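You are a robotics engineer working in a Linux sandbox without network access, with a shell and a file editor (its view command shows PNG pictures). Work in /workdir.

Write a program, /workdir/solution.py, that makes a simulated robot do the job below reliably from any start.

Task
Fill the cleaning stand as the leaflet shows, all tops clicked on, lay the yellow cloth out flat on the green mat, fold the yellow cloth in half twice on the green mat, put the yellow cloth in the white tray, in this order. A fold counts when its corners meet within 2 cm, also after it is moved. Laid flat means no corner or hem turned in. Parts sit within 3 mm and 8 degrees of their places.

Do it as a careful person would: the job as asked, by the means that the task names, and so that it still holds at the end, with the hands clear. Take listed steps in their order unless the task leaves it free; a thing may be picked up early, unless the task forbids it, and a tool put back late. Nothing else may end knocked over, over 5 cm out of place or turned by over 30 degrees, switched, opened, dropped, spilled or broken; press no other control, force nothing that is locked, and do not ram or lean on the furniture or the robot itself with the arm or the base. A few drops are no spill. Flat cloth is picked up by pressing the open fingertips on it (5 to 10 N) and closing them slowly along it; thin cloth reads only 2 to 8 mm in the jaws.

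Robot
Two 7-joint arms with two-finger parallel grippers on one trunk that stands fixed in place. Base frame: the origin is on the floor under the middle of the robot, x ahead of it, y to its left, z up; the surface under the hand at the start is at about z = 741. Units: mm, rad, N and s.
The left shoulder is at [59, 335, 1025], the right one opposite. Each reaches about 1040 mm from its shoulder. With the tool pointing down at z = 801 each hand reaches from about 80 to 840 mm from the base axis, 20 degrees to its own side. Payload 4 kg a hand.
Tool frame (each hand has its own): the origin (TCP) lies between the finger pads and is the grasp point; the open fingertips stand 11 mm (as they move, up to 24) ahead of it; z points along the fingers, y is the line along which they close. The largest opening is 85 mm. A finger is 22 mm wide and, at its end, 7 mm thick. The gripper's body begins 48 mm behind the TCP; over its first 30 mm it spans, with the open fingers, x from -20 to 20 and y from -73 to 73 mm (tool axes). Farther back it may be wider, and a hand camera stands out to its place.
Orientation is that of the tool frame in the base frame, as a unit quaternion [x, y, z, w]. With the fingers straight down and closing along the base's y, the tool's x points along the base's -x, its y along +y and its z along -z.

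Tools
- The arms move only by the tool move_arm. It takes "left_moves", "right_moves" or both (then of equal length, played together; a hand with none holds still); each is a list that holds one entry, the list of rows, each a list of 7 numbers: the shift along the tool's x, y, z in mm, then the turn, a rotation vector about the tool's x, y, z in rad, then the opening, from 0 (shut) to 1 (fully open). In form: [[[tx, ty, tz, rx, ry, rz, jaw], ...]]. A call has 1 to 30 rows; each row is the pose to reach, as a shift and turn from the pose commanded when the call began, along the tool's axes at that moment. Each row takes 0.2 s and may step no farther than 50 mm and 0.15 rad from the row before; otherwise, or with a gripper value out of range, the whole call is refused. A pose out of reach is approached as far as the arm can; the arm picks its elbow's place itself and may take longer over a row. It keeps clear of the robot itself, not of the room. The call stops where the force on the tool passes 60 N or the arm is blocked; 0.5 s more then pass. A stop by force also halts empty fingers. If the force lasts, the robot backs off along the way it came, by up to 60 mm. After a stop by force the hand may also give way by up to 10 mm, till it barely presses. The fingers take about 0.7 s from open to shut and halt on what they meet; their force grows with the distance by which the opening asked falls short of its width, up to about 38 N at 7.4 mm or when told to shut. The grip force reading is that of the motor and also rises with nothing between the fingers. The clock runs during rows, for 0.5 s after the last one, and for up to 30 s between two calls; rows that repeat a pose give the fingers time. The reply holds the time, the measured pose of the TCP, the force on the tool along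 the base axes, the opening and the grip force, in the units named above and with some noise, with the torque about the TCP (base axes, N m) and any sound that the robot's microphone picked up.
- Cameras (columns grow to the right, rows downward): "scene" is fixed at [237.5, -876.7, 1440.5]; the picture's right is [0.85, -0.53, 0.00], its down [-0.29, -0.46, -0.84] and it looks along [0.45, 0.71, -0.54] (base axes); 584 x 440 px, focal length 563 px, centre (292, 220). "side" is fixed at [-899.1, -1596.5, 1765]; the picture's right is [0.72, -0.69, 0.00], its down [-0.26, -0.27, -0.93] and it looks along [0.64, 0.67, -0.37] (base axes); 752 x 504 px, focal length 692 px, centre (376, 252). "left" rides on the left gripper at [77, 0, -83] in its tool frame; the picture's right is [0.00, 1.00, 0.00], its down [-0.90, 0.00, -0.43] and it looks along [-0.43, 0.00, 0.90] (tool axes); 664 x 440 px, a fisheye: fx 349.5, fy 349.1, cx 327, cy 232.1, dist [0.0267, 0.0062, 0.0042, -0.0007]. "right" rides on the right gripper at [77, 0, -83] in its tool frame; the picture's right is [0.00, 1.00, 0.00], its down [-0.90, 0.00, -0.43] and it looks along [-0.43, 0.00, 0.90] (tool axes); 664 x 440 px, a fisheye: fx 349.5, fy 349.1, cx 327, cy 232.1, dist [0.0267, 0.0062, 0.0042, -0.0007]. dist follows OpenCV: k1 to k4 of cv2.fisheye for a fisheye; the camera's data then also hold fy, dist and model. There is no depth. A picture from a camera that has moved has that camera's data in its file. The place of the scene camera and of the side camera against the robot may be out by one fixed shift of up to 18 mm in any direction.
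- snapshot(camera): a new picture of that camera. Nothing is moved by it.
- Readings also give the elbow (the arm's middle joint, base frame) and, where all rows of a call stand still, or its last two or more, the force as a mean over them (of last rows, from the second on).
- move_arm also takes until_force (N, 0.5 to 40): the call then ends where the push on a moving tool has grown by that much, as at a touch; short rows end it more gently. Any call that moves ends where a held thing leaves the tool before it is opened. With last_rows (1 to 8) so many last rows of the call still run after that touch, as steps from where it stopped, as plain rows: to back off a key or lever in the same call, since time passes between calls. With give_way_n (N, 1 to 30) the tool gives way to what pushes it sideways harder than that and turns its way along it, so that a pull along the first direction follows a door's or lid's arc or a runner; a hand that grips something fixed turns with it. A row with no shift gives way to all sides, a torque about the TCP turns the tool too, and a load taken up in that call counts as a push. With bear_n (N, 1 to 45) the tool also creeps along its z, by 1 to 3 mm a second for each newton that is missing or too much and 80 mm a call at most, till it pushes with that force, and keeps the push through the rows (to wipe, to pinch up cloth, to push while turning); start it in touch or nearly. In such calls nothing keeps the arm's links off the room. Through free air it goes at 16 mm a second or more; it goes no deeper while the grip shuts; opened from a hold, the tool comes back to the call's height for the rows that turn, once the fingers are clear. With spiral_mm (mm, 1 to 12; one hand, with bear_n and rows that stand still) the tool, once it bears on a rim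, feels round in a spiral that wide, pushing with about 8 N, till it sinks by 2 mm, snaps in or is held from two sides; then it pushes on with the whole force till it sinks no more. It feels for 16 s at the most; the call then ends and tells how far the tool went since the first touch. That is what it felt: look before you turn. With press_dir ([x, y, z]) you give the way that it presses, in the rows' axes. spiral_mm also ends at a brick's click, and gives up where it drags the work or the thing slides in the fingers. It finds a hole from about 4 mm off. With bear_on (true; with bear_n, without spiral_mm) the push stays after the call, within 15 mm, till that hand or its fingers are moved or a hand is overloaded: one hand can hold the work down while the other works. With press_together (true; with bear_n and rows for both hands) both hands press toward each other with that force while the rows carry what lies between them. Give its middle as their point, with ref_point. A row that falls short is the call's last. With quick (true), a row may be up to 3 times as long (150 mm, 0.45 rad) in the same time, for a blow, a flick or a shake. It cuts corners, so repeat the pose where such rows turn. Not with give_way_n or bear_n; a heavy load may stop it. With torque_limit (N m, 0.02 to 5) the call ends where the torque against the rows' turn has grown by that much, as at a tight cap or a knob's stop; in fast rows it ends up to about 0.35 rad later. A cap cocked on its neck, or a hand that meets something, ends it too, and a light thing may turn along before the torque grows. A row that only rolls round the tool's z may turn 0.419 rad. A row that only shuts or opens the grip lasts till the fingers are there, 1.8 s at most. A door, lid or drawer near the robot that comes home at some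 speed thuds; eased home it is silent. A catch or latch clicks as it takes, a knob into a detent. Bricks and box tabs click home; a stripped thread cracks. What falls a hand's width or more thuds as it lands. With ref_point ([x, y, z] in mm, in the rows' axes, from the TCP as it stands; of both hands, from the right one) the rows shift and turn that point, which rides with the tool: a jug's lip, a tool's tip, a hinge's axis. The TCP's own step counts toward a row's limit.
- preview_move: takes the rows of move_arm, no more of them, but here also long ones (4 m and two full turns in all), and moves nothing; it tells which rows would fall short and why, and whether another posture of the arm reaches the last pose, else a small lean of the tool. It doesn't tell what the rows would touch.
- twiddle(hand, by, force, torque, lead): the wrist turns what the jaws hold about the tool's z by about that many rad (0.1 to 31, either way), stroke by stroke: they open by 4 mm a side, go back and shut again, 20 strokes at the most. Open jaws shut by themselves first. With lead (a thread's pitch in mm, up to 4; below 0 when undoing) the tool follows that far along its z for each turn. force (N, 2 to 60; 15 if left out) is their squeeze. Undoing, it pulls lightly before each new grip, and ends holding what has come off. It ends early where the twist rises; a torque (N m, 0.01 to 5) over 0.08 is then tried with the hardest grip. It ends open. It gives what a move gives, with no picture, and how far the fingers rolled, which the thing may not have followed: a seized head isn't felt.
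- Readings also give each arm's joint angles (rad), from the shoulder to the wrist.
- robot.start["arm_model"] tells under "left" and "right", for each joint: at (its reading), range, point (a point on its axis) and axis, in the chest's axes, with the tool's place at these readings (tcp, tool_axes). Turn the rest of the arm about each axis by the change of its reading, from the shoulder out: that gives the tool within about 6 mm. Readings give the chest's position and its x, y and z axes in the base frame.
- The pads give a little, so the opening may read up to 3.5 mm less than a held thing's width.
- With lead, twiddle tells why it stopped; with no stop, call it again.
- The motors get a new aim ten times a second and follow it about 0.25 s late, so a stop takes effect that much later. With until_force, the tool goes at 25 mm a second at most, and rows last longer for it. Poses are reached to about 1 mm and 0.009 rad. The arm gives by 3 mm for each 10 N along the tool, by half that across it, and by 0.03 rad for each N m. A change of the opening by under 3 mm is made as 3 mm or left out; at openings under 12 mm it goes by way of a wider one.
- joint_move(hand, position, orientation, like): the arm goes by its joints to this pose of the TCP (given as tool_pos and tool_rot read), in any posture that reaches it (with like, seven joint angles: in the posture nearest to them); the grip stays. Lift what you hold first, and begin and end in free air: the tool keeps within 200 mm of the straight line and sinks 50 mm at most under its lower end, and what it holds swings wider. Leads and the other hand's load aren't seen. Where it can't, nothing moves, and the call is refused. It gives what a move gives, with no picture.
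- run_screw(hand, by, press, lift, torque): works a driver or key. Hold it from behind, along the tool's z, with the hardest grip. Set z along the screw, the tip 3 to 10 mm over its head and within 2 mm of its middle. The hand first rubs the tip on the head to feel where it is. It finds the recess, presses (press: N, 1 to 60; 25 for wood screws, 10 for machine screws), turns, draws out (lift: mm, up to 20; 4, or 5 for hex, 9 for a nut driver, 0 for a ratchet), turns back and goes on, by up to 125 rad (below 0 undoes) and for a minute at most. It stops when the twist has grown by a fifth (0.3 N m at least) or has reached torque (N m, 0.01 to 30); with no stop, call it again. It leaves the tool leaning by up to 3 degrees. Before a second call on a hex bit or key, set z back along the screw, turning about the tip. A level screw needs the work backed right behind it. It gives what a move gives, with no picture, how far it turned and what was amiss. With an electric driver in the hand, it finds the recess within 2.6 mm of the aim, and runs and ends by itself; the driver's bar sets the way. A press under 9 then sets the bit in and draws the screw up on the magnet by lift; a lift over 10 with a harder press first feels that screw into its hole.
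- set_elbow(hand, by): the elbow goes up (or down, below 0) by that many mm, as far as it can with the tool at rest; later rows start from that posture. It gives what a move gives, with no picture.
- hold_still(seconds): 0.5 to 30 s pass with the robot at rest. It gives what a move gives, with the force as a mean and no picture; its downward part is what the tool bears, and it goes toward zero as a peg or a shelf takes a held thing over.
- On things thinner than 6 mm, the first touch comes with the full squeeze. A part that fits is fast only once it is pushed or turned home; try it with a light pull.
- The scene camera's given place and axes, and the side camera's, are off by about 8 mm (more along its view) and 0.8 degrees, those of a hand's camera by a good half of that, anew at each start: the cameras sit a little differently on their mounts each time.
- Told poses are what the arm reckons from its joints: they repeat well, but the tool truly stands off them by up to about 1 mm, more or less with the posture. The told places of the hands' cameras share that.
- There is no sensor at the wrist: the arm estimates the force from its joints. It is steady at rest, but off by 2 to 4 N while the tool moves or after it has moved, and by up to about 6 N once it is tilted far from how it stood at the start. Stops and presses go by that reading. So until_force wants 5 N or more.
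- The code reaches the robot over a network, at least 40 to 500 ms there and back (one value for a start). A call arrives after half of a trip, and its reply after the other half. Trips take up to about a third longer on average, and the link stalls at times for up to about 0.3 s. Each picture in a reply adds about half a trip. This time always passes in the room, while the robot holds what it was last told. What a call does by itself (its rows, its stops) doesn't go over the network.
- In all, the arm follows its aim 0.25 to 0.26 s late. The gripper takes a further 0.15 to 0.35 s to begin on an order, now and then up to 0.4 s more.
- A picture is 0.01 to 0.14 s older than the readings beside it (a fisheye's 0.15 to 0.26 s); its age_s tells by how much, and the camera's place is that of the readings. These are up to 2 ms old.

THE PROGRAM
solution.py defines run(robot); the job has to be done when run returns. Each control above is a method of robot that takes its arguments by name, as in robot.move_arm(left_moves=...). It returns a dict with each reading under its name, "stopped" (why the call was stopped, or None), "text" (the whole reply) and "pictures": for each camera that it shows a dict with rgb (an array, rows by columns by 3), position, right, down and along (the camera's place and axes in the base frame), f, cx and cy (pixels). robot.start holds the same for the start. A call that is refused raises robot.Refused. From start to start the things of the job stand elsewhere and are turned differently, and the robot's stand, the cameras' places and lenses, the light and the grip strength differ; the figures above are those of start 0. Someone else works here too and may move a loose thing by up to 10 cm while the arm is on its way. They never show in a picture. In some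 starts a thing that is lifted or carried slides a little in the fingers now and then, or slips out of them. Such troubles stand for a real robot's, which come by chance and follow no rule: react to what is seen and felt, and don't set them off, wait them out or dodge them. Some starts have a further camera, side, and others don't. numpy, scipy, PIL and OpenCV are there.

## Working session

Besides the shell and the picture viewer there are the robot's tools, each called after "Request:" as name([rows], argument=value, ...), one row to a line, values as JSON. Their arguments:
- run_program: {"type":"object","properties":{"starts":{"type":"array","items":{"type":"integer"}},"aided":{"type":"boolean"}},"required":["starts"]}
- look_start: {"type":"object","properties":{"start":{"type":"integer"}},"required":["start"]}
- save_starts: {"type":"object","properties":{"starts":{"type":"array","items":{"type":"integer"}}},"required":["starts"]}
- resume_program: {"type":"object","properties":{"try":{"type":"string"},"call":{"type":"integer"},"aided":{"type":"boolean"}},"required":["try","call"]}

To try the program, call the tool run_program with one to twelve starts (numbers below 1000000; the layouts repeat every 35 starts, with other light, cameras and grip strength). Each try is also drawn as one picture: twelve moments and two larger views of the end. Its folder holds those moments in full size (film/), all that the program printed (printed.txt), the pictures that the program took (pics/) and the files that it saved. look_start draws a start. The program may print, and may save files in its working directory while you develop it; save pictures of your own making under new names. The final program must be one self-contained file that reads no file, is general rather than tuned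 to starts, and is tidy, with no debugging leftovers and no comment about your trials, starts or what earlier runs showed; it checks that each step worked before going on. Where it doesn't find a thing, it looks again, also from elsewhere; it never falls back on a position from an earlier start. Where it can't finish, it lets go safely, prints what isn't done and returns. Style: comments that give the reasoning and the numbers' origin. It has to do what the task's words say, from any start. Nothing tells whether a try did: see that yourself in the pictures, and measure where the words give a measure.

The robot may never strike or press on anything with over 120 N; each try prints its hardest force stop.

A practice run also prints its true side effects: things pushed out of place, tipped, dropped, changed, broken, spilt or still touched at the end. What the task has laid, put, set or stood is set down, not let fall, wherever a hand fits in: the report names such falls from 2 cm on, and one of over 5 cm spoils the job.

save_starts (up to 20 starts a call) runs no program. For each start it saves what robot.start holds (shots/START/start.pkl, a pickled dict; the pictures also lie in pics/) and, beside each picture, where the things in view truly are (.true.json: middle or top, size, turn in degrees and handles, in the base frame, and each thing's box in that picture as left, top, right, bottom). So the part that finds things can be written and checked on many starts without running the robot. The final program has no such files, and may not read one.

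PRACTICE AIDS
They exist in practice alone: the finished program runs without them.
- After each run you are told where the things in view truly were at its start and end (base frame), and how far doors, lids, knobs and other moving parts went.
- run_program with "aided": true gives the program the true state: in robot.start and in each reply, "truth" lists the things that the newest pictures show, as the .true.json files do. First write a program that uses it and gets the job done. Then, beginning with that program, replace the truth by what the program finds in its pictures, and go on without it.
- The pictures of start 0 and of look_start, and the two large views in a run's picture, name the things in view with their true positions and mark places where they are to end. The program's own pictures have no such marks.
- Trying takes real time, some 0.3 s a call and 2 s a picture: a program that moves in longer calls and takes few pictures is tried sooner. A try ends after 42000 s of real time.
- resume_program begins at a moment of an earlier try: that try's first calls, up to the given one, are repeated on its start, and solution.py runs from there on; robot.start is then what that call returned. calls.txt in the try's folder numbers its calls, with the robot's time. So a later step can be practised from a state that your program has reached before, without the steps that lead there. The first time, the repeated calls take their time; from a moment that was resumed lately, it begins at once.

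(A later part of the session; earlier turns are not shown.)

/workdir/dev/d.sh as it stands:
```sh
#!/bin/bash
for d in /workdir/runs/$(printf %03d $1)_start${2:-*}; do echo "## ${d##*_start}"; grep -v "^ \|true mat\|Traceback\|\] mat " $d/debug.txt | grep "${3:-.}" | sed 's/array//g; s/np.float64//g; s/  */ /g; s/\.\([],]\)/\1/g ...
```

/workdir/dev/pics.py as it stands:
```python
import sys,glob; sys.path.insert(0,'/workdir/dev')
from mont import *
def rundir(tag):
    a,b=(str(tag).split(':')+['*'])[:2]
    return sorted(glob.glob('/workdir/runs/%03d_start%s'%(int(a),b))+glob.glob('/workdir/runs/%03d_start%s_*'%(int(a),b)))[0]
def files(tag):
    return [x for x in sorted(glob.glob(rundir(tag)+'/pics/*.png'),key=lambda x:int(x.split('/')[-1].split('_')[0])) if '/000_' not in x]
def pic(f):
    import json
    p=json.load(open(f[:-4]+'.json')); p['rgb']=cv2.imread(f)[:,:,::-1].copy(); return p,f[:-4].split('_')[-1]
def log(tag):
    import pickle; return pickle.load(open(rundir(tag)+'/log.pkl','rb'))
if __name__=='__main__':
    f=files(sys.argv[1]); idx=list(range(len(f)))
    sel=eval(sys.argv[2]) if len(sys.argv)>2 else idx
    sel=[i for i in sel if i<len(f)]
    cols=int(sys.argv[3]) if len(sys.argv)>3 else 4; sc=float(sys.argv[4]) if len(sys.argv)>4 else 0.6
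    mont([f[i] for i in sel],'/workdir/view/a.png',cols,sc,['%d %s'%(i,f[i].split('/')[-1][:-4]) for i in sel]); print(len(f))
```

```bash
cd /workdir && cat dev/src/70_*.py dev/src/90_*.py dev/src/20_*.py
```

```text
# ---------------------------------------------------------------- seeing the cloth

CLOTH = 297.0  # its side when it lies relaxed; it can be pushed together by some per cent
TRAY, TRAY_RIM = 212.0, 23.0  # the side of the tray's rim, and its height over the mat


def yellowness(view):
    """From -1 to 1, and 0 half way across the cloth's edge."""
    red, green_part, blue = cv2.split(cv2.GaussianBlur(view.colour, (0, 0), 0.7))
    return np.clip(4 * ((np.minimum(red, green_part) - blue) / (green_part + 0.03) - 0.31), -1, 1)


def across(direction):
    return np.cross(UP, direction)


def square_radius(points, middle, yaw):
    """Half the side of the least square with that middle and yaw that holds the points."""
    return np.abs(((points - middle) @ turn(yaw * UP))[..., :2]).max()


def line_through(points):
    """The best straight line: a point, its direction from first to last, and the worst miss."""
    middle = points.mean(axis=0)
    direction = np.linalg.svd(points - middle, full_matrices=False)[2][0]
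    direction *= np.sign(direction @ (points[-1] - points[0]))
    return middle, direction, np.abs((points - middle) @ across(direction)).max()


def hanging_tip(views, mat, top, depth=130):
    """The lowest 30 mm of the cloth that hangs from `top`, as those points (mat's axes) within
    `depth` of it along y that every view shows yellow, or all but one in which a finger hides them."""
    points = at_height(top, 0) + np.mgrid[-130:131:3, -depth:depth + 1:3, 50:int(top[2]) - 70:2].reshape(3, -1).T
    hidden = np.zeros(len(points))
    for view in views:
        pixels = np.rint(view.project(mat.to_base(points))).astype(int)
        inside = view.inside(pixels)
        columns, rows = pixels[inside].T
        fingers = view.own_fingers()
        yellow = ndimage.binary_dilation(yellowness(view) > -0.25, iterations=2)  # edge on, the tip is very thin
        cloth = np.any([fingers, *blobs(yellow | fingers, 2000)], axis=0)
        hidden = hidden[inside] + fingers[rows, columns]
        keep = cloth[rows, columns] & (hidden < len(views) / 2)
        points, hidden = points[inside][keep], hidden[keep]
    if len(points) < 30:
        raise Trouble("the cloth does not hang from the hand")
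    lowest = points[np.argmin(points[:, 2] + 10 * hidden)]
    return points[(np.abs(points - lowest) <= [40, 40, 30]).all(axis=1)]


def search_tray(views, mat):
    """The middle of the tray and the yaw of its sides (mat's axes), from its rim: a thin bright square."""
    pitch = 1.5
    x, y = np.meshgrid(np.arange(-100, 520, pitch), np.arange(-600, -30, pitch))
    grid = np.dstack([x, y, np.full_like(x, TRAY_RIM)])
    ridges = [cv2.morphologyEx(np.log(view.value + 0.05), cv2.MORPH_TOPHAT, disc(3)) for view in views]
    ridge = seen_from_above(views, [np.minimum(own / 0.08, 1) for own in ridges],
                            [view.own_fingers() for view in views], mat.to_base(grid))
    best = (0.0, None, None)
    for yaw in np.arange(-np.pi / 4, np.pi / 4, 0.02):
        corners = 110 + ring(TRAY / np.sqrt(2) / pitch, 4) @ turn(UP * (yaw + np.pi / 4)).T
        square = cv2.polylines(np.zeros((221, 221), np.float32), [np.rint(corners[:, :2]).astype(np.int32)], True, 1.0)
        match = cv2.filter2D(ridge, -1, square / square.sum(), borderType=cv2.BORDER_CONSTANT)
        if match.max() > best[0]:
            best = (match.max(), at_height(grid.reshape(-1, 3)[np.argmax(match)], 0), yaw)
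    print('tray', best, mat.to_base(best[1]), np.degrees(best[2] + mat.yaw)) #DEV
    return best[1:] if best[0] > 0.4 else None  # that share of the rim has to show


class Corner:
    """Where two stretches of an outline meet; both run away from there in steps of 1 mm."""

    def __init__(self, stretches):
        (a, first, bend_a), (b, second, bend_b) = (line_through(own[8:48]) for own in stretches)
        self.edges, self.inward = (first, second), unit(first + second)
        self.angle = wrap(bearing(second) - bearing(first))
        self.point = a + first * ((b - a) @ across(second)) / min(first @ across(second), -0.3)
        self.tip = stretches[0][0]
        # Below 1 for a corner of the cloth that lies open: square, sharp, and with straight edges.
        self.flaw = max(abs(self.angle - np.pi / 2) / 0.3, norm(self.point - self.tip) / 8.5, max(bend_a, bend_b) / 2.4)


class Patch:
    """The cloth as one view from above shows it, in the mat's axes."""

    def __init__(self, view, mat):
        x, y = np.meshgrid(np.arange(BENCH_FRONT - 60, 460), np.arange(-680, BENCH_LEFT))
        self.view, self.mat, self.grid = view, mat, np.dstack([x, y, np.zeros_like(x)])
        yellow, known = self.yellow_in(view)
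        if not (found := blobs(yellow, 4000)):
            raise Trouble("the yellow cloth is not in view")
        self.mask = ndimage.binary_fill_holes(found[0])
        self.whole = known[ndimage.binary_dilation(self.mask, iterations=3)].all()
        self.points = self.grid[self.mask]
        self.area, self.middle = len(self.points), self.points.mean(axis=0)
        # The outline runs anticlockwise in even steps of 1 mm.
        rim = ndimage.gaussian_filter1d(outline(self.mask)[::-1], 1.0, axis=0, mode="wrap") + self.grid[0, 0, :2]
        walked = np.cumsum(np.linalg.norm(rim - np.roll(rim, 1, axis=0), axis=1))
        steps = np.arange(walked[-1])
        self.outline = np.column_stack([*(np.interp(steps, walked, axis) for axis in rim.T), 0 * steps])
        self.corners = sorted(map(self.corner_at, self.bends()), key=lambda corner: corner.flaw)

    def yellow_in(self, view):
        """Which points of the grid are yellow in that view, and which it shows at all.
        The sheen on a ridge is pale, so thin slits are closed."""
        pixels = view.project(self.mat.to_base(self.grid + 1.5 * UP))
        known = view.inside(pixels) & (sample(view.own_fingers().astype(np.float32), pixels) < 0.5)
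        yellow = known & (sample(yellowness(view), pixels) > 0)
        return cv2.morphologyEx(yellow.astype(np.uint8), cv2.MORPH_CLOSE, disc(4)) > 0, known

    def still_there(self, view, point, radius):
        """Whether a close view shows the outline round that point where it was, within some 10 mm."""
        yellow, known = self.yellow_in(view)
        known &= np.linalg.norm(self.grid - point, axis=2) < radius
        rim = self.mask & ~ndimage.binary_erosion(self.mask)
        print('still', np.sum(known & (yellow != self.mask)) / max(np.sum(known & rim), 1), np.sum(known & rim)) #DEV
        return np.sum(known & (yellow != self.mask)) <= 10 * np.sum(known & rim)

    def bends(self):
        """The steps at which the outline turns left sharply."""
        ahead, behind = np.roll(self.outline, -12, axis=0) - self.outline, self.outline - np.roll(self.outline, 12, axis=0)
        turning = np.arctan2(np.cross(behind, ahead)[:, 2], np.sum(behind * ahead, axis=1))
        return np.flatnonzero((turning > 0.6) & (turning == ndimage.maximum_filter1d(turning, 31, mode="wrap")))

    def corner_at(self, step):
        reach = np.arange(min(int(CLOTH), len(self.outline) // 2))
        return Corner([self.outline[(step + way * reach) % len(self.outline)] for way in (1, -1)])

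    def farthest(self, direction):
        """The corner, good or bad, that lies farthest that way."""
        return max(self.corners or [self.corner_at(np.argmax(self.outline @ direction))],
                   key=lambda corner: corner.tip @ direction)

    def inward(self, point, radius=45):
        return unit(self.points[np.linalg.norm(self.points - point, axis=1) < radius].mean(axis=0) - point)

    def next_corner(self, held):
        """Of the corners on the robot's side, the outermost as seen from the held one at the left.
        No cloth lies beyond the line between the two, where it would stay draped over it."""
        far = [corner for corner in self.corners if norm(corner.tip - at_height(held, 0)) > 130]
        return min(far or [self.farthest(-LEFT)], key=lambda corner: bearing(across(corner.tip - held)))

    def true_edges(self):
        """Pairs of open corners with a whole side between them; seen from outside, the left one first."""
        pairs = itertools.permutations([corner for corner in self.corners if corner.flaw < 1], 2)
        return [(left.point, right.point) for left, right in pairs
                if 0.88 * CLOTH < norm(side := right.point - left.point) < 1.05 * CLOTH
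                and min(left.edges[0] @ side, -right.edges[1] @ side) > 0.95 * norm(side)]

    def shadows(self):
        """Where narrow shadows lie; smooth cloth has none."""
        light = sample(np.log(self.view.value + 0.05), self.view.project(self.mat.to_base(self.grid)))
        return cv2.morphologyEx(cv2.GaussianBlur(light, (0, 0), 1.5), cv2.MORPH_BLACKHAT, disc(7)) > 0.08

    def creases(self):
        """The area of those shadows, well inside the outline."""
        return np.sum(self.shadows() & (ndimage.distance_transform_edt(self.mask) > 20))

    def inner(self, depth):
        """The points that lie that far inside the outline."""
        return self.grid[ndimage.distance_transform_edt(self.mask) > depth]

    def smooth_place(self):
        """As far out as smooth cloth leaves room for a pinch; and the radius of the largest smooth circle."""
        room = ndimage.distance_transform_edt(self.mask & ~self.shadows())[self.mask]
        worth = np.minimum(room, 42) + 0.01 * np.linalg.norm(self.points - self.middle, axis=1)
        return self.points[np.argmax(worth)], room.max()

    def is_flat(self, worst_flaw):
        """Four true corners and the full size: no corner or hem is turned in."""
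        return (max(corner.flaw for corner in self.four_corners()) < worst_flaw
                and self.side_lengths().min() > 0.96 * CLOTH and self.area > 0.95 * CLOTH ** 2)

    def is_rectangle(self, length, width, less=10, more=14, share=0.92):
        """Whether it fills a rectangle of about that size. Edges that miss each other by
        20 mm in a fold add 10 mm to the length, and the fold's bulge adds about 4 more."""
        _, _, *size = self.box()
        excess = np.array(size) - [length, width]
        print('rectangle?', excess, self.area / np.prod(size), self.creases()) #DEV
        return -less < excess.min() and excess.max() < more and self.area > share * np.prod(size)

    def box(self):
        """The least rectangle round the cloth: its middle, the direction of the axis that
        points most nearly at the robot, and its length that way and across."""
        (x, y), _, degrees = cv2.minAreaRect(self.outline[:, :2].astype(np.float32))
        way = -heading(wrap(4 * np.radians(degrees)) / 4)
        return np.array([x, y, 0.0]), way, np.ptp(self.outline @ way), np.ptp(self.outline @ across(way))

    def four_corners(self):
        """Of a roughly rectangular cloth, anticlockwise from the near left one."""
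        way = self.box()[1]
        return [self.farthest(heading(bearing(way) + (k - 0.5) * np.pi / 2)) for k in range(4)]

    def side_lengths(self):
        """The near, right, far and left side."""
        points = np.array([corner.point for corner in self.four_corners()])
        return np.linalg.norm(np.roll(points, -1, axis=0) - points, axis=1)


# ---------------------------------------------------------------- the whole job

def survey_mat(rig, x, y):
    """Look for the mat round that place, and calibrate both hand cameras on it from several sides."""
    bench_z = 741.0  # as given; the fit finds the true height
    park(rig, "right")
    mat = rough_mat([rig.look_at("left", np.array([x, y, bench_z]), 420, pitched(-0.6, 0.3))], bench_z)
    views = []
    for hand, side in (("left", 1), ("right", -1)):
        for distance, yaw, lean in ((370, -2.2, 0.2), (290, -1.2, 0.35), (390, 0, 0.1), (250, 0, 0.4), (330, 1.2, 0.1)):
            target = mat.centre + [-40, 50 * side, 0]
            out = rig.arms[hand].outward(target)
            views.append(rig.look_at(hand, target, distance, tool_rot(out + side * yaw, lean * heading(out))))
            mat = rough_mat(views, bench_z) if len(views) > 2 else mat
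        park(rig, hand)
    mat, rig.mounts = calibrate(views, mat)
    rig.wall_y = min(mat.to_base([x, WALL, 0])[1] for x in (-450, -150))
    # The left hand does the fine work: close views of one edge pin its camera down at that range.
    edge = mat.to_base([-mat.half, 0, 0])
    for yaw in (2.0, 0.0, -2.0):
        rig.swing_to("left", edge + 170 * UP, tool_rot(rig.arms["left"].outward(edge) + yaw))
        rig.go("left", edge + 65 * UP)
        views.append(rig.look("left"))
        rig.go("left", edge + 170 * UP, within=10)
    mat, rig.mounts = calibrate(views, mat)
    print('mat', mat.centre, np.degrees(mat.yaw), mat.half * 2, *[m * [1, 1, 1, 57, 57, 57, 100] for m in rig.mounts.values()], np.median(abs(calibrate.fit.fun))); SAVE(mat, rig.mounts) #DEV
    return mat


def find_mat(rig):
    """First straight ahead, then elsewhere on the bench."""
    for x, y in ((600, 0), (620, 200), (600, -180), (760, 60)):
        with contextlib.suppress(Trouble):
            return survey_mat(rig, x, y)
    raise Trouble("the green mat is not in view")


def run(robot):
    rig = Rig(robot)
    to_do = ["fill the cleaning stand", "spread, fold and put away the yellow cloth"]
    try:
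        bench = Bench(find_mat(rig))
        Fitter(rig, bench).fill()
        to_do.pop(0)
        print('STAND DONE') #DEV
        Folder(rig, bench).finish()
        print("Done.")
    except Trouble as trouble:
        print(f"Not done: {'; '.join(to_do)}. Reason: {trouble}.")
    for hand in HANDS:
        with contextlib.suppress(Trouble):
            park(rig, hand)
# ---------------------------------------------------------------- arms

ASIDE = {"left": 0.0, "right": 0.3}  # when both hands work together, the right elbow makes room for the left wrist


class Arm:
    """Kinematics of one arm, from robot.start["arm_model"]."""

    def __init__(self, start, hand):
        model = start["arm_model"][hand]
        origin, axes = np.array(start["chest position"]), np.array(start["chest axes"])
        self.zero = np.array(model["at"])
        self.limits = np.array(model["range"])
        self.points = origin + np.array(model["point"]) @ axes
        self.axes = unit(np.array(model["axis"]) @ axes)
        self.tcp = origin + np.array(model["tcp"]) @ axes
        self.tool = Rotation.from_matrix((np.array(model["tool_axes"]) @ axes).T).as_matrix()
        self.shoulder, elbow, wrist = self.points[[1, 3, 5]]
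        self.span = norm(elbow - self.shoulder) + norm(wrist - elbow)
        self.hand_length = norm(self.tcp - wrist)

    def forward(self, joints):
        """TCP, tool axes, and a point on and the direction of every joint's axis."""
        rot, shift, points, axes = np.eye(3), np.zeros(3), [], []
        for point, axis, angle in zip(self.points, self.axes, joints - self.zero):
            points.append(rot @ point + shift)
            axes.append(rot @ axis)
            step = turn(axis * angle)
            shift, rot = shift + rot @ (point - step @ point), rot @ step
        return rot @ self.tcp + shift, rot @ self.tool, np.array(points), np.array(axes)

    def follow(self, joints, pos, rot, elbow_y=None, rounds=3):
        """Joint angles at a nearby pose, by least joint motion as the robot picks them;
        with elbow_y, the one posture that has the elbow at that y."""
        for _ in range(rounds):
            tcp, tool, points, axes = self.forward(joints)
            jacobian = np.vstack([np.cross(axes, tcp - points).T / 1000, axes.T])
            error = np.r_[(pos - tcp) / 1000, cv2.Rodrigues(rot @ tool.T)[0].ravel()]
            if elbow_y is not None:
                sway = np.cross(axes, points[3] - points)[:, 1] * (np.arange(7) < 3) / 1000
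                jacobian = np.vstack([jacobian, sway])
                error = np.r_[error, np.clip(elbow_y - points[3, 1], -20, 20) / 1000]
            damped = jacobian @ jacobian.T + 1e-5 * np.eye(len(error))
            step = jacobian.T @ np.linalg.solve(damped, error)
            joints = joints + step * min(1.0, 0.5 / max(np.abs(step).max(), 1e-9))
        return joints

    def posture(self, pos, rot, elbow_y):
        """Joint angles for any pose, elbow up: followed from a plain posture with the fingers down."""
        joints = np.array([0.0, 0.6, 0.0, 1.3, 0.0, 1.24, 0.0])
        plain = self.forward(joints)[:2]
        for share in np.linspace(0, 1, 20):
            joints = self.follow(joints, *self.between(plain, (pos, rot), share), elbow_y)
        return joints

    def give(self, joints, force):
        """How far a force on the TCP bends the arm. These joint stiffnesses (N mm per rad)
        match the stated 3 mm for 10 N, and show that it bends outward as well as up."""
        tcp, _, points, axes = self.forward(joints)
        levers = np.cross(axes, tcp - points)
        return levers.T @ (levers @ force / np.repeat([1.8e6, 5e5], [4, 3]))

    def wrist(self, pos, rot):
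        return pos - self.hand_length * rot[:, 2]

    def spare_reach(self, pos, rot):
        """How much farther from the shoulder the wrist could be."""
        return self.span - norm(self.wrist(pos, rot) - self.shoulder)

    def within_reach(self, pos, rot):
        """The position, drawn in toward the shoulder at the same height if it is too far."""
        pos = np.array(pos, float)
        for _ in range(4):
            pos += heading(self.outward(self.wrist(pos, rot))) * min(self.spare_reach(pos, rot) - 20, 0)
        return pos

    def outward(self, pos):
        return bearing(pos - self.shoulder)

    def between(self, start, end, share):
        """The pose that share of the way from one pose to another. The wrist's stop lies
        where the camera faces the shoulder, so a large turn goes round the other way."""
        numbers = []
        for pos, rot in (start, end):
            yaw, lean = yaw_and_lean(rot)
            numbers.append(np.r_[pos, self.outward(pos) + wrap(yaw - self.outward(pos)), lean])
        change = numbers[1] - numbers[0]
        if abs(wrap(change[3])) < 0.6:
            change[3] = wrap(change[3])
        mixed = numbers[0] + share * change
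        return mixed[:3], tool_rot(mixed[3], mixed[4:])


class Rig:
    """The robot, moved by poses in the base frame."""

    def __init__(self, robot):
        self.robot = robot
        self.state = robot.start
        self.arms = {hand: Arm(robot.start, hand) for hand in HANDS}
        self.jaws = {hand: FULL_OPENING for hand in HANDS}
        self.mounts = {hand: np.zeros(7) for hand in HANDS}
        self.clicks = 0
        self.wall_y = 400.0  # beside the left elbow; on the safe side until the mat is found

    def pos(self, hand):
        return np.array(self.state[hand + "_tool_pos"], float)

    def rot(self, hand):
        return Rotation.from_quat(self.state[hand + "_tool_rot"]).as_matrix()

    def pose(self, hand):
        return self.pos(hand), self.rot(hand)

    def joints(self, hand):
        return np.array(self.state[hand + "_joint angles"], float)

    def opening(self, hand):
        return self.state[hand + "_opening"]

    def force(self, hand):
        return np.array(self.state[hand + "_contact_force"], float)

    def look(self, hand):
        picture = self.robot.snapshot(camera=hand)["pictures"][hand]
        return View(picture, hand, self.pose(hand), self.opening(hand), self.mounts[hand])

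    def steps(self, routes, stride):
        """Cut routes (hand: list of poses, played together) into rows of at most
        `stride` mm and 0.13 rad, which leaves room under the limit of 0.15 rad."""
        rows = {hand: [] for hand in routes}
        here = {hand: self.pose(hand) for hand in routes}
        for leg in zip(*routes.values()):
            count = 1
            for hand, goal in zip(routes, leg):
                probe = [self.arms[hand].between(here[hand], goal, s)[1] for s in np.linspace(0, 1, 5)]
                angle = 4 * max(norm(rotvec_of(a.T @ b)) for a, b in zip(probe, probe[1:]))
                count = max(count, int(np.ceil(max(norm(goal[0] - here[hand][0]) / stride, angle / 0.13))))
            for hand, goal in zip(routes, leg):
                rows[hand] += [self.arms[hand].between(here[hand], goal, (k + 1) / count) for k in range(count)]
                here[hand] = goal
        return rows

    def row_to(self, hand, pos, rot):
        """The shift and turn, in the tool's axes, from where the hand is to that pose."""
        return (pos - self.pos(hand)) @ self.rot(hand), rotvec_of(self.rot(hand).T @ rot)

    def send(self, rows, **options):
        """One move_arm call; rows are (shift, turn, opening in mm) in the tool's axes."""
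        moves = {hand + "_moves": [[[*map(float, shift), *map(float, spin), float(np.clip(jaw / FULL_OPENING, 0, 1))]
                                    for shift, spin, jaw in own]] for hand, own in rows.items()}
        try:
            self.state = self.robot.move_arm(**moves, **options)
        except self.robot.Refused as refusal:
            raise Trouble(f"a move was refused: {refusal}") from None
        for hand, own in rows.items():
            self.jaws[hand] = own[-1][2]
        self.clicks += any(word in str(self.state.get("heard")) for word in ("snap", "click"))
        return self.state["stopped"]

    def play(self, routes, stride=45.0, jaw=None, **options):
        """Run routes; returns why the robot stopped early, or None. Two resting rows end
        them, because pictures lag the readings and the arm takes that long to settle."""
        poses = {hand: own + own[-1:] * 2 for hand, own in self.steps(routes, stride).items()}
        if not self.spares_wall(poses.get("left", [])):
            raise Trouble("the left elbow would come too near the wall")
        while any(poses.values()):
            rows = {hand: [(*self.row_to(hand, *pose), self.jaws[hand] if jaw is None else jaw) for pose in own[:30]]
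                    for hand, own in poses.items()}
            # A rotation vector flips over at half a turn, so a call ends before that.
            count = min(next((k for k, row in enumerate(own) if norm(row[1]) > 2.9), len(own))
                        for own in rows.values())
            stopped = self.send({hand: own[:max(count, 1)] for hand, own in rows.items()}, **options)
            if stopped:
                return stopped
            poses = {hand: own[max(count, 1):] for hand, own in poses.items()}
        return None

    def travel(self, routes, within=3.0, **options):
        """Run routes through free air, and make sure that the hands arrive."""
        for _ in range(3):
            if stopped := self.play(routes, **options):
                raise Trouble(stopped)
            routes = {hand: own[-1:] for hand, own in routes.items()}
            miss = max(norm(self.pos(hand) - own[0][0]) for hand, own in routes.items())
            if miss < within:
                return
        if miss > max(within, 3):
            raise Trouble(f"a hand stays {miss:.0f} mm short of its aim")

    def go(self, hand, pos, rot=None, **options):
        self.travel({hand: [(np.asarray(pos, float), self.rot(hand) if rot is None else rot)]}, **options)

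    def feel(self, hand, pos, rot=None, force=6.0, stride=4.0):
        """Move slowly until the push has grown by `force`; tells whether it did."""
        goal = (np.asarray(pos, float), self.rot(hand) if rot is None else rot)
        return bool(self.play({hand: [goal]}, stride, until_force=force))

    def fingers(self, hands, openings, **options):
        """Stand still and step the fingers through openings (mm), one a row."""
        still = np.zeros(3)
        return self.send({hand: [(still, still, jaw) for jaw in openings] for hand in hands}, **options)

    def press(self, hand, force, floor):
        """Push down harder and harder, till there is a click, that force is reached or the
        TCP has sunk to the height `floor`; then ease off. The arm is a spring, so the aim
        goes on against the way that it bends or has strayed, which keeps the push straight."""
        clicks, start, jaw = self.clicks, self.pos(hand), self.jaws[hand]
        sunk = still = np.zeros(3)
        for _ in range(14):
            missing = force - self.force(hand)[2]
            if self.clicks > clicks or missing < 2 or self.pos(hand)[2] < floor:
                break
            bend = self.arms[hand].give(self.joints(hand), min(2 * missing, 16) * UP)
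            step = -(bend + at_height(self.pos(hand) - start, 0)) @ self.rot(hand)
            stopped = self.send({hand: [(step * share, still, jaw) for share in (0.5, 1, 1, 1)]})
            sunk = still if stopped else sunk + step  # a stop takes the aim back by itself
            print('press', self.pos(hand) - UP * floor, self.force(hand), self.state.get('heard'), self.opening(hand), (stopped or '')[:70]) #DEV
            if stopped:
                break
        self.send({hand: [(-sunk * share, still, jaw) for share in (0.25, 0.5, 0.75, 1, 1)]})

    def sound_posture(self, hand, pos, rot, aside=0.0):
        """Joint angles with the elbow between shoulder and wrist, and well off the wall;
        or to the right of there by that share of the radius of the circle on which it can swing."""
        arm = self.arms[hand]
        radius = np.sqrt(max(arm.spare_reach(pos, rot), 0) * arm.span / 2)
        midway = (arm.shoulder[1] + arm.wrist(pos, rot)[1]) / 2 - aside * radius
        return arm.posture(pos, rot, np.clip(self.wall_y - 250, midway - 130, midway - 20))

    def arms_fit(self, poses):
        """Whether both hands can hover over these poses at once: the robot keeps the arms' middle lines 127 mm apart."""
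        lines = []
        for hand, (pos, rot) in poses.items():
            tcp, _, points, _ = self.arms[hand].forward(self.sound_posture(hand, pos + 70 * UP, rot, ASIDE[hand]))
            lines.append(np.linspace(points[[3, 5]], [points[5], tcp], 20).reshape(-1, 3))
        return np.linalg.norm(lines[0][:, None] - lines[1], axis=2).min() > 133

    def can_work_at(self, hand, pos, rot):
        """Whether a pose is in reach, off the joints' stops, and with the wrist not so
        straight that small moves would swing the arm about."""
        arm = self.arms[hand]
        if arm.spare_reach(pos, rot) < 10 or abs(wrap(yaw_and_lean(rot)[0] - arm.outward(pos))) > 2.6:
            return False
        joints = self.sound_posture(hand, pos, rot)
        inside = (joints > arm.limits[:, 0] + 0.2) & (joints < arm.limits[:, 1] - [0.2, 0.2, 0.2, 0.15, 0.5, 0.08, 0.2])
        return inside.all() and joints[5] > 0.35 and norm(arm.forward(joints)[0] - pos) < 2

    def swing_to(self, hand, pos, rot, aside=0.0, halvings=2):
        """Go by the joints, high in the air, into a sound posture; rows let the elbow drift.
        Where the robot finds no way, it goes in shorter stages."""
        like = self.sound_posture(hand, self.arms[hand].within_reach(pos, rot), rot, aside)
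        pos, rot = self.arms[hand].forward(like)[:2]
        try:
            self.state = self.robot.joint_move(hand=hand, position=pos.tolist(), like=like.tolist(),
                                               orientation=Rotation.from_matrix(rot).as_quat().tolist())
        except self.robot.Refused:
            if halvings == 0:
                return self.go(hand, pos, rot, within=10)
            self.swing_to(hand, *self.arms[hand].between(self.pose(hand), (pos, rot), 0.5), aside, halvings - 1)
            return self.swing_to(hand, pos, rot, aside, halvings - 1)
        if self.state["stopped"]:
            raise Trouble(self.state["stopped"])
        self.fingers([hand], [self.jaws[hand]])  # time to settle

    def look_at(self, hand, target, distance, rot, slant=0.2):
        """A picture with the target that far away, in the part clear of the fingers;
        a slant of 0.48 would put it in the middle."""
        self.jaws[hand] = FULL_OPENING
        self.swing_to(hand, target - rot @ (distance * unit([-slant, 0, 1]) + HAND_CAMERA), rot)
        return self.look(hand)

    def spares_wall(self, poses, margin=0.0):
        """Whether the left elbow would stay off the wall through these rows."""
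        arm, joints = self.arms["left"], self.joints("left")
        limit = max(self.wall_y - 95 - margin, arm.forward(joints)[2][3, 1] + 5)  # the elbow's shell is 65 mm thick
        for pos, rot in poses:
            joints = arm.follow(joints, pos, rot)
            if arm.forward(joints)[2][3, 1] > limit:
                return False
        return True
```

```bash
cd /workdir && cat dev/src/00_*.py; cat dev/logwrap.py dev/e20.py dev/e11.py dev/build.sh dev/res.sh dev/ed.py; python3 dev/cs.py 69
```

```text
"""Fill the cleaning stand, then spread, fold and put away the yellow cloth."""
import contextlib
import itertools

import cv2
import numpy as np
from scipy import ndimage
from scipy.optimize import least_squares
from scipy.spatial.transform import Rotation

HANDS = ("left", "right")
UP = np.array([0.0, 0.0, 1.0])
FULL_OPENING = 85.0


class Trouble(Exception):
    """A step did not go as planned; whoever catches this looks again and retries."""


# ---------------------------------------------------------------- geometry

def norm(v):
    return float(np.linalg.norm(v))


def unit(v):
    v = np.asarray(v, float)
    return v / np.maximum(np.linalg.norm(v, axis=-1, keepdims=True), 1e-9)


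def wrap(angle):
    return (angle + np.pi) % (2 * np.pi) - np.pi


def heading(angle):
    return np.array([np.cos(angle), np.sin(angle), 0.0])


def bearing(v):
    return float(np.arctan2(v[1], v[0]))


def at_height(p, z):
    return np.array([p[0], p[1], z], float)


def turn(rotvec):
    return cv2.Rodrigues(np.asarray(rotvec, float))[0]


def rotvec_of(rot):
    return Rotation.from_matrix(rot).as_rotvec()


def swing(a, b):
    """Rotation vector of the shortest turn that takes unit vector a to b."""
    axis = np.cross(a, b)
    return unit(axis) * np.arctan2(norm(axis), np.dot(a, b))


def tool_rot(yaw, lean=(0.0, 0.0, 0.0)):
    """Fingers down with the camera's side toward `yaw`, then tipped so that the
    fingers point toward the level vector `lean` by its length in rad."""
    x = heading(yaw)
    return turn(np.cross(lean, UP)) @ np.column_stack([x, np.cross(x, UP), -UP])


def pitched(yaw, pitch):
    """The tool tipped about the line along which it closes; above 0 the camera rises."""
    return tool_rot(yaw, pitch * heading(yaw))


def yaw_and_lean(rot):
    """The inverse of tool_rot."""
    tip = swing(-UP, rot[:, 2])
    return bearing(turn(-tip) @ rot[:, 0]), np.cross(UP, tip)



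# ---- dev logging wrapper
import pickle as _pk, time as _tm, traceback as _tb
class _Log:
    def __init__(s,robot):
        s._r=robot; s.start=robot.start; s.Refused=robot.Refused; s.log=[('start',{},s._strip(robot.start))]; s.truth={}; s._tr(robot.start)
    def _tr(s,r):
        t=r.get('truth')
        if t:
            for x in (t['things'] if isinstance(t,dict) else t): s.truth[x['name']]=x
    def _strip(s,r):
        r=dict(r); r['pictures']={c:{k:v for k,v in p.items() if k!='rgb'} for c,p in (r.get('pictures') or {}).items()}; return r
    def __getattr__(s,n):
        f=getattr(s._r,n)
        def call(**kw):
            t=_tm.time()
            try: r=f(**kw)
            except s.Refused as e:
                s.log.append((n,kw,{'refused':str(e)})); raise
            q=s._strip(r); q['real']=_tm.time()-t; s.log.append((n,kw,q)); s._tr(r); return r
        return call
_print=print
_L=[None]
def print(*a):
    with open('debug.txt','a') as f: _print('[%d|p%d]'%(len(_L[0].log)-1,sum(x[0]=='snapshot' for x in _L[0].log)) if _L[0] else '',*a,file=f)
    _last[:]=a
_last=[]
np.set_printoptions(precision=2,suppress=True,linewidth=200)
def run(robot):
    L=_Log(robot); _L[0]=L; t=_tm.time()
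    try: main(L)
    except Exception: print(_tb.format_exc()); _print(_tb.format_exc()[-120:]); _last[:]=[]
    finally:
        _pk.dump(L.log,open('log.pkl','wb')); _print('real %.0f s;'%(_tm.time()-t),' '.join(map(str,_last))[:200])
_N=dict(zip([SPRAY,BULB,GLUE,TUBE,BRUSH,SPRAY_CAP,NOZZLE,DROPPER_CAP,SWAB_CAP],['screen spray bottle','dust blower bulb','glue remover bottle','swab tube','lens brush','spray cap','blower nozzle','dropper cap','swab cap']))
def TRUE(shape):
    t=_L[0].truth.get(_N[shape]); return t and (t['centre'],t['tilt'])
def ERR(p):
    t=_L[0].truth.get(_N[p.shape] if isinstance(p,Part) else 'cleaning stand')
    if not t: return ''
    if isinstance(p,Part): return 'ERR %s tilt %.0f/%d'%(np.round(p.middle-t['centre'],1),np.degrees(np.arccos(np.clip(p.axis[2],-1,1))),t['tilt'])
    return 'ERR %s yaw %.1f'%(np.round(p.top-UP*15-t['centre'],1),np.degrees(wrap(p.yaw-np.radians(t['yaw']))))
def SAVE(mat,mo):
    _pk.dump((np.r_[mat.centre,mat.yaw,2*mat.half],mo),open('cal.pkl','wb')); print('true mat',_L[0].truth.get('green mat'))
def BAD(p):
    t=_L[0].truth.get(_N[p.shape])
    if not t: return False
    ax=UP if t['tilt']<45 else heading(np.radians(t['yaw'])) if t['tilt']<135 else -UP
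    return norm(p.middle-t['centre'])>4.5 or p.axis@ax<0.9
def CLOTH_(mat,label='',snap=True):
    if snap: _L[0].snapshot(camera='scene')
    t=_L[0].truth.get('yellow cloth')
    if not t: return None
    c=mat.to_local(np.array(t['own_corners'])); print('CLOTH',label,np.round(c).astype(int).tolist(),t.get('lies_open'),'t',[x[2]['time_s'] for x in _L[0].log if 'time_s' in x[2]][-1]); return c
TIME_LIMIT=1e9
TIME_LIMIT=2100
def main(robot): final_run(robot)
def main(robot):
    rig,mat=setup(robot); B=Bench(mat); B.stand=Stand(mat.to_base([70,330,28]),mat.yaw-np.pi/2); F=Folder(rig,B); F.place=np.array([-20,-10,0.]); F.folds=FOLDS
    if FOLDS==1: F.place=np.array([-125,-30,0.])
    if FOLDS<2 and STEPS<3-FOLDS: F.hands.tray=(np.array([250,-350,0.]),0)
    if RELAY: F.hands.tray=F.find_tray(); F.spread(F.look())
    for k in range(STEPS):
        print('=====',k,F.folds,rig.state['time_s'])
        if F.step(False): print('DONE',k); return
    P=F.look(); P.is_rectangle(CLOTH/2,CLOTH/2)
#!/bin/bash
# usage: build.sh [experiment.py]  (no arg: final)
cd /workdir
if [ -z "$1" ]; then cat dev/src/*.py | grep -v '#DEV' > solution.py
else cat dev/src/*.py | sed 's/^def run(robot)/def final_run(robot)/' > solution.py; cat dev/logwrap.py "$@" >> solution.py; fi
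cat dev/src/*.py > dev/sol.py
python3 -m py_compile solution.py
#!/bin/bash
# res.sh RUN:START exp.py : build with that run's calibration embedded
cd /workdir; python3 - "$1" > dev/_res.py <<'P'
import sys,pickle; sys.path.insert(0,'dev')
from pics import *
t=sys.argv[1]; s=log(t)[0][2]; m,mo=pickle.load(open(rundir(t)+'/cal.pkl','rb'))
print('''
def setup(robot):
    robot.start=dict(robot.start); robot.start['arm_model']=%r; robot.log[0][2]['arm_model']=robot.start['arm_model']
    rig=Rig(robot); mat=Mat(*%r); rig.mounts={h:np.array(v) for h,v in %r.items()}
    rig.wall_y = min(mat.to_base([x, WALL, 0])[1] for x in (-450, -150)); SAVE(mat,rig.mounts)
    for h in HANDS: rig.jaws[h]=0 if rig.opening(h)<12 else rig.opening(h)
    return rig,mat
'''%(s['arm_model'],m.tolist(),{h:v.tolist() for h,v in mo.items()}))
P
dev/build.sh dev/_res.py "${@:2}"
def sub(f,a,b):
    import glob; f=glob.glob('/workdir/dev/src/%s*.py'%f)[0]; s=open(f).read(); assert s.count(a)==1,(f,a,s.count(a)); open(f,'w').write(s.replace(a,b))
def cut(f,a,b,new):
    import glob; f=glob.glob('/workdir/dev/src/%s*.py'%f)[0]; s=open(f).read(); i=s.index(a); j=s.index(b,i) if b else len(s); open(f,'w').write(s[:i]+new+s[j:])
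49: stand(0 troubles) | .31#72 r0.0 P2.5 l1.5 c309 .49#83 !(no second corner lies open) r2.5 c289 l2.1 c303 .44#99 g3.2:2.8 P2.5 .69#102 | .93#103 f1.5 P2.5/2.1 .78#109 | 1.01#110 FLAT P2.5/2.5 | .50#116 oh23/28 R(10,3,0.95,0) F3.2:4.2/2.9:3.7 | .26#125 S9 R(7,6,0.96,0) E4.8 S8 | .26#131 S11 R(4,4,0.97,0) in-4 Done.
50: stand(0 troubles) | .30#72 r2.1 l2.1 c317 .51#82 g2.3:7.8 P2.3 .66#85 | .84#86 f1.2 P2.3/2.3 .82#92 | 1.01#93 FLAT P3.1/3.1 | .50#99 oh25/28 R(1,3,0.98,0) F3.1:3.3/3.1:4.1 | .26#108 S7 R(4,8,0.97,0) E6.1 S7 | .26#114 S6 R(3,2,0.98,0) in-0 Done.
51: stand(1 troubles) | .26#80 r3.0 l1.9 c283 r1.9 c302 l1.9 c322 .58#105 g3.3:2.2 P1.9 .75#108 | .96#109 f1.5 P9.6/6.3 .79#115 | 1.00#116 IRON | .74#117 P2.2 l1.9 c199 !(commanded pose is now the measured one) | .42#126 r0.0 P3.3 l1.9 c286 r1.5 c295 l1.9 c329 .69#151 g1.9:43.1 P1.9 .74#154 | .93#155 f1.4 P3.3/1.9 .78#161 | 1.00#162 FLAT P2.2/2.2 | .50#168 oh25/27 R(3,3,0.98,0) F3.3:2.3/2.2:14.5 | .26#177 S8 R(4,6,0.96,0) E4.4 S9 | .25#183 S10 R(2,0.79,0.98,0) in-5 Done.
52: stand(1 troubles) | .29#78 r2.0 l2.0 c309 .43#87 !(no second corner lies open) r2.0 c324 l2.0 c320 .60#105 g2.9:3.0 P2.0 .75#108 | .94#109 f1.4 P5.9/2.9 .77#115 | 1.00#116 FLAT P2.3/2.3 | .50#122 oh22/27 R(5,2,0.98,0) F2.9:12.4/2.9:3.0 | .26#131 S9 R(5,11,0.95,0) E4.9 S8 | .25#137 S9 R(4,1,0.97,0) in-13 Done.
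53: stand(0 troubles) | .31#71 r0.0 P2.4 l2.0 c321 .49#83 !(no second corner lies open) r2.0 c315 l2.0 c298 .56#99 g3.5:0.4 P2.0 .71#102 | 1.00#103 FLAT P2.4/4.0 !(the cloth is not in the fingers) | .91#108 f-0.0 P2.9/2.4 .82#114 | 1.00#115 FLAT P4.0/3.3 !(the cloth is not in the fingers) | .91#120 f-0.0 P6.4/2.4 .82#126 | 1.00#127 FLAT P2.4/2.4 | .49#133 oh27/27 R(2,3,0.97,0) F3.3:4.8/3.5:0.4 !(the cloth is not in the fingers) | .50#137 oh27/28 R(2,3,0.97,0) F3.3:3.3/2.9:4.7 | .26#146 S11 R(3,10,0.96,0) E5.3 S11 | .25#152 S8 R(5,1,0.94,0) in-9 Done.
54: stand(0 troubles) | .22#74 r2.4 l2.0 c292 .48#83 g3.6:2.5 P2.0 .63#86 | 1.00#87 FLAT P2.4/2.4 | .50#93 oh22/24 R(7,3,0.97,0) F3.2:2.2/3.2:1.4 | .26#102 S13 R(3,10,0.97,0) E4.0 S13 | .25#108 S7 R(5,3,0.97,0) in-8 Done.
55: stand(1 troubles) | .32#78 r0.0 P2.1 l2.1 c328 .52#90 g3.6:3.2 P2.1 .78#93 | .96#94 f1.5 P2.3/2.3 .81#100 | 1.01#101 FLAT P2.3/2.3 | .50#107 oh25/30 R(5,4,0.96,0) F2.7:13.7/2.7:6.1 | .26#116 S10 R(5,9,0.96,0) E6.1 S10 | .25#122 S10 R(2,2,0.99,0) in-18 Done.
56: stand(0 troubles) | .23#73 r2.9 l2.0 c172 r2.0 c319 l2.0 c319 .50#97 g3.2:4.8 P3.2 .66#100 | .98#101 f-0.1 P10.8/2.3 .80#107 | 1.00#108 f-0.0 P10.4/2.3 .81#114 | 1.00#115 IRON | .38#116 r1.6 l3.6 c311 .48#125 g3.2:1.2 P2.3 .55#128 | .93#129 f-0.1 P3.2/2.3 .80#135 | 1.00#136 FLAT P2.3/2.3 | .49#142 oh26/27 R(4,2,0.97,0) F4.0:1.0/12.4:0.0 !(the cloth is not in the fingers) | .49#146 oh24/27 R(3,3,0.96,0) F3.6:1.5/3.6:0.4 !(the cloth is not in the fingers) | .49#150 oh25/28 R(3,3,0.96,0) F3.6:1.3/2.9:11.6 | .26#159 S20 R(5,5,0.97,0) E5.2 S20 | .25#165 S21 R(3,5,0.93,0) in-13 Done.
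57: stand(0 troubles) | .32#72 r0.0 P4.0 l2.0 c327 .50#84 g2.8:4.2 P2.8 .73#87 | .94#88 f1.6 P2.4/3.6 !(the cloth is not in the fingers) | .92#93 f0.1 P2.4/2.8 .64#99 !(the cloth is out of reach) | .24#100 r3.6 l2.0 c206 r2.0 c331 l2.0 c320 .55#122 g3.2:16.0 P3.2 .72#125 | .97#126 f1.5 P2.4/3.2 .73#132 | 1.00#133 f0.0 P2.8/2.4 .75#139 | .99#140 IRON | .74#141 r0.0 P2.4 l2.0 c361 .52#153 g4.0:0.0 P2.0 .68#156 | .90#157 f1.2 P4.0/2.4 .78#163 | .99#164 f1.6 P3.2/6.4 .76#170 | .99#171 FLAT P2.4/2.4 | .49#177 oh27/24 R(5,2,0.97,0) F2.4:21.3/2.4:17.6 | .26#186 S11 R(3,9,0.96,0) E6.0 S11 NOT:he yellow cloth. Reason: dev time limit.
58: stand(0 troubles) | .30#72 r0.0 P2.4 l2.0 c317 .50#83 g2.4:19.8 P2.4 .55#86 | .73#87 f1.2 P8.4/2.8 .82#93 | 1.00#94 FLAT P3.6/2.8 | .49#100 oh23/30 R(3,3,0.97,0) F2.8:8.9/2.8:10.6 | .26#109 S15 R(5,8,0.96,0) E4.8 S13 | .26#115 S15 R(5,2,0.97,0) in-20 Done.
59: stand(1 troubles) | .29#82 r1.7 l1.9 c313 .47#94 !(no second corner lies open) r2.4 c307 l1.9 c336 .65#109 g3.1:3.3 P3.1 .78#112 | .96#113 f1.5 P3.1/6.5 .82#119 | 1.01#120 FLAT P2.4/2.4 | .50#126 oh22/26 R(4,3,0.98,0) F3.6:1.1/2.4:15.0 !(commanded pose is now the measured one) | .50#130 oh22/26 R(4,4,0.97,0) F3.1:7.9/2.4:18.8 | .25#139 R(3,5,0.97,223) P3.6 l5.3 c200 r4.1 c200 l2.4 c230 r2.4 c239 l3.1 c257 r3.1 c201 l6.7 c230 r1.9 c205 l1.9 c268 !(the cloth stays tangled) | .20#218 r4.8 l1.7 c246 r1.9 c304 l1.9 c337 .55#242 g4.1:2.8 P2.4 .68#245 NOT:he yellow cloth. Reason: dev time limit.
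60: stand(0 troubles) | .27#72 r2.2 l1.9 c303 .48#81 g3.0:3.8 P1.9 .78#84 | 1.00#85 FLAT P2.2/2.2 | .50#91 oh22/25 R(3,4,0.97,0) F2.2:44.3/4.1:0.1 !(the cloth is not in the fingers) | .50#95 oh23/25 R(3,4,0.97,0) F2.2:43.1/3.0:3.4 !(commanded pose is now the measured one) | .50#99 oh23/25 R(3,5,0.97,0) F2.2:44.8/3.7:0.5 !(the cloth is not in the fingers) | .50#103 P1.9 l6.3 c237 r1.9 c258 l3.0 c265 r2.2 c196 l1.9 c274 r1.9 c314 l1.9 c315 .58#160 g3.3:3.0 P2.2 .71#163 | .89#164 f-0.3 P2.2/3.0 .80#170 | 1.00#171 FLAT P2.2/2.2 | .51#177 oh23/26 R(11,3,0.96,0) F3.0:15.7/3.0:11.3 | .27#186 S25 R(4,13,0.95,0) E4.1 S24 | .28#192 S41 R(28,8,0.89,0) !( is no place to take hold of the cloth) NOT:he yellow cloth. Reason: dev time limit.
```

```bash
cd /workdir && cat dev/calls.py; dev/d.sh 69 60 'faces|TROUBLE|shut \[\[|flipped|overhangs' 260; echo; dev/d.sh 69 59 'faces|TROUBLE|shut \[\[|flipped|overhangs|opened' 260
```

```text
import sys; sys.path.insert(0,'/workdir/dev')
from pics import *
np.set_printoptions(precision=2,suppress=True,linewidth=220)
def show(tag,a,b,h='left'):
    L=log(tag)
    for k in range(a,min(b+1,len(L))):
        n,kw,r=L[k]
        if n=='snapshot': continue
        arg=np.round(kw[h+'_moves'][0][-1],2).tolist() if h+'_moves' in kw else np.round(kw.get('like',0),2).tolist()
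        print(tag,k,n[:5],arg,r.get(h+'_tool_pos'),'F',r.get(h+'_contact_force'),'o',r.get(h+'_opening'),r.get(h+'_joint angles') if '-j' in sys.argv else '',(r.get('stopped') or r.get('refused') or '')[:75],r.get('heard') or '')
if __name__=='__main__':
    for t in sys.argv[1:]:
        if t[0]!='-': tag,a,b=t.split(','); show(tag,int(a),int(b),'right' if '-r' in sys.argv else 'left')
## 60

## 59
```

```bash
cd /workdir && cat dev/d.sh; for s in 60 59; do echo "## $s"; grep -E 'faces|TROUBLE|CLOTH shut|flipped|overhangs|opened' runs/069_start$s/debug.txt | cut -c1-330; done
```

```text
#!/bin/bash
for d in /workdir/runs/$(printf %03d $1)_start${2:-*}; do echo "## ${d##*_start}"; grep -v "^ \|true mat\|Traceback\|\] mat " $d/debug.txt | grep "${3:-.}" | sed 's/array//g; s/np.float64//g; s/  */ /g; s/\.\([],]\)/\1/g' | cut -c1-${4:-170}; done
## 60
[422|p92] overhangs [np.float64(22.447084522126296), np.float64(24.885551946911235)]
[431|p94] faces [(2.2, 44.3), (4.1, 0.1)]
[432|p95] CLOTH shut [[26, 41, 5], [-269, 31, 11], [-272, 36, 16], [23, 42, 6]] 0.5 t 1004.4
[432|p95] TROUBLE the cloth is not in the fingers
[445|p96] overhangs [np.float64(23.180553101851544), np.float64(24.50443269593975)]
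[454|p98] faces [(2.2, 43.1), (3.0, 3.4)]
[455|p99] CLOTH shut [[26, 41, 5], [-269, 31, 12], [-272, 36, 16], [23, 42, 6]] 0.5 t 1070.2
[456|p99] TROUBLE stopped in row 3 (left hand): the held thing left the tool; the commanded pose is now the measured one
[469|p100] overhangs [np.float64(23.0), np.float64(25.27571856055557)]
[478|p102] faces [(2.2, 44.8), (3.7, 0.5)]
[479|p103] CLOTH shut [[26, 41, 5], [-269, 31, 13], [-271, 34, 16], [23, 42, 6]] 0.51 t 1137.6
[479|p103] TROUBLE the cloth is not in the fingers
[772|p178] overhangs [np.float64(22.81749621148533), np.float64(25.836937161540597)]
[781|p180] faces [(3.0, 15.7), (3.0, 11.3)]
[782|p181] CLOTH shut [[-271, 38, 15], [-263, 38, 14], [33, 34, 1], [22, 44, 4]] 0.51 t 1974.6
[783|p181] flipped [(2.2, array([-0.1, -2.5,  1.2])), (3.0, array([-2.3, -1.4,  0.4]))]
[784|p182] CLOTH flipped [[23, 43, 31], [22, 42, 32], [33, 34, 1], [22, 44, 5]] 0.26 t 1981.4
[787|p184] CLOTH opened [[23, 41, 32], [11, 41, 40], [33, 34, 1], [22, 44, 5]] 0.26 t 1984.3
[828|p193] TROUBLE there is no place to take hold of the cloth
## 59
[187|p47] TROUBLE the swab cap is no longer where it was
[400|p95] TROUBLE no second corner lies open
[558|p127] overhangs [np.float64(22.350907149794104), np.float64(26.027941603396098)]
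[567|p129] faces [(3.6, 1.1), (2.4, 15.0)]
[568|p130] CLOTH shut [[-270, 30, 9], [-269, 34, 12], [24, 43, 2], [26, 42, 2]] 0.51 t 1284.6
[569|p130] TROUBLE stopped in row 6 (left hand): the held thing left the tool; the commanded pose is now the measured one
[582|p131] overhangs [np.float64(22.469109190823588), np.float64(26.05004383700775)]
[591|p133] faces [(3.1, 7.9), (2.4, 18.8)]
[592|p134] CLOTH shut [[-270, 31, 9], [-270, 33, 13], [23, 43, 2], [26, 42, 2]] 0.51 t 1346.9
[593|p134] flipped [(3.6, array([0.8, 3. , 0.9])), (2.4, array([ 1.1, -1.1, -1. ]))]
[594|p135] CLOTH flipped [[-16, -13, 4], [-11, -31, 6], [20, 45, 2], [23, 44, 2]] 0.26 t 1353.4
[597|p137] CLOTH opened [[-16, -13, 4], [-12, -31, 6], [20, 45, 2], [23, 44, 2]] 0.26 t 1355.9
[839|p218] TROUBLE the cloth stays tangled
```

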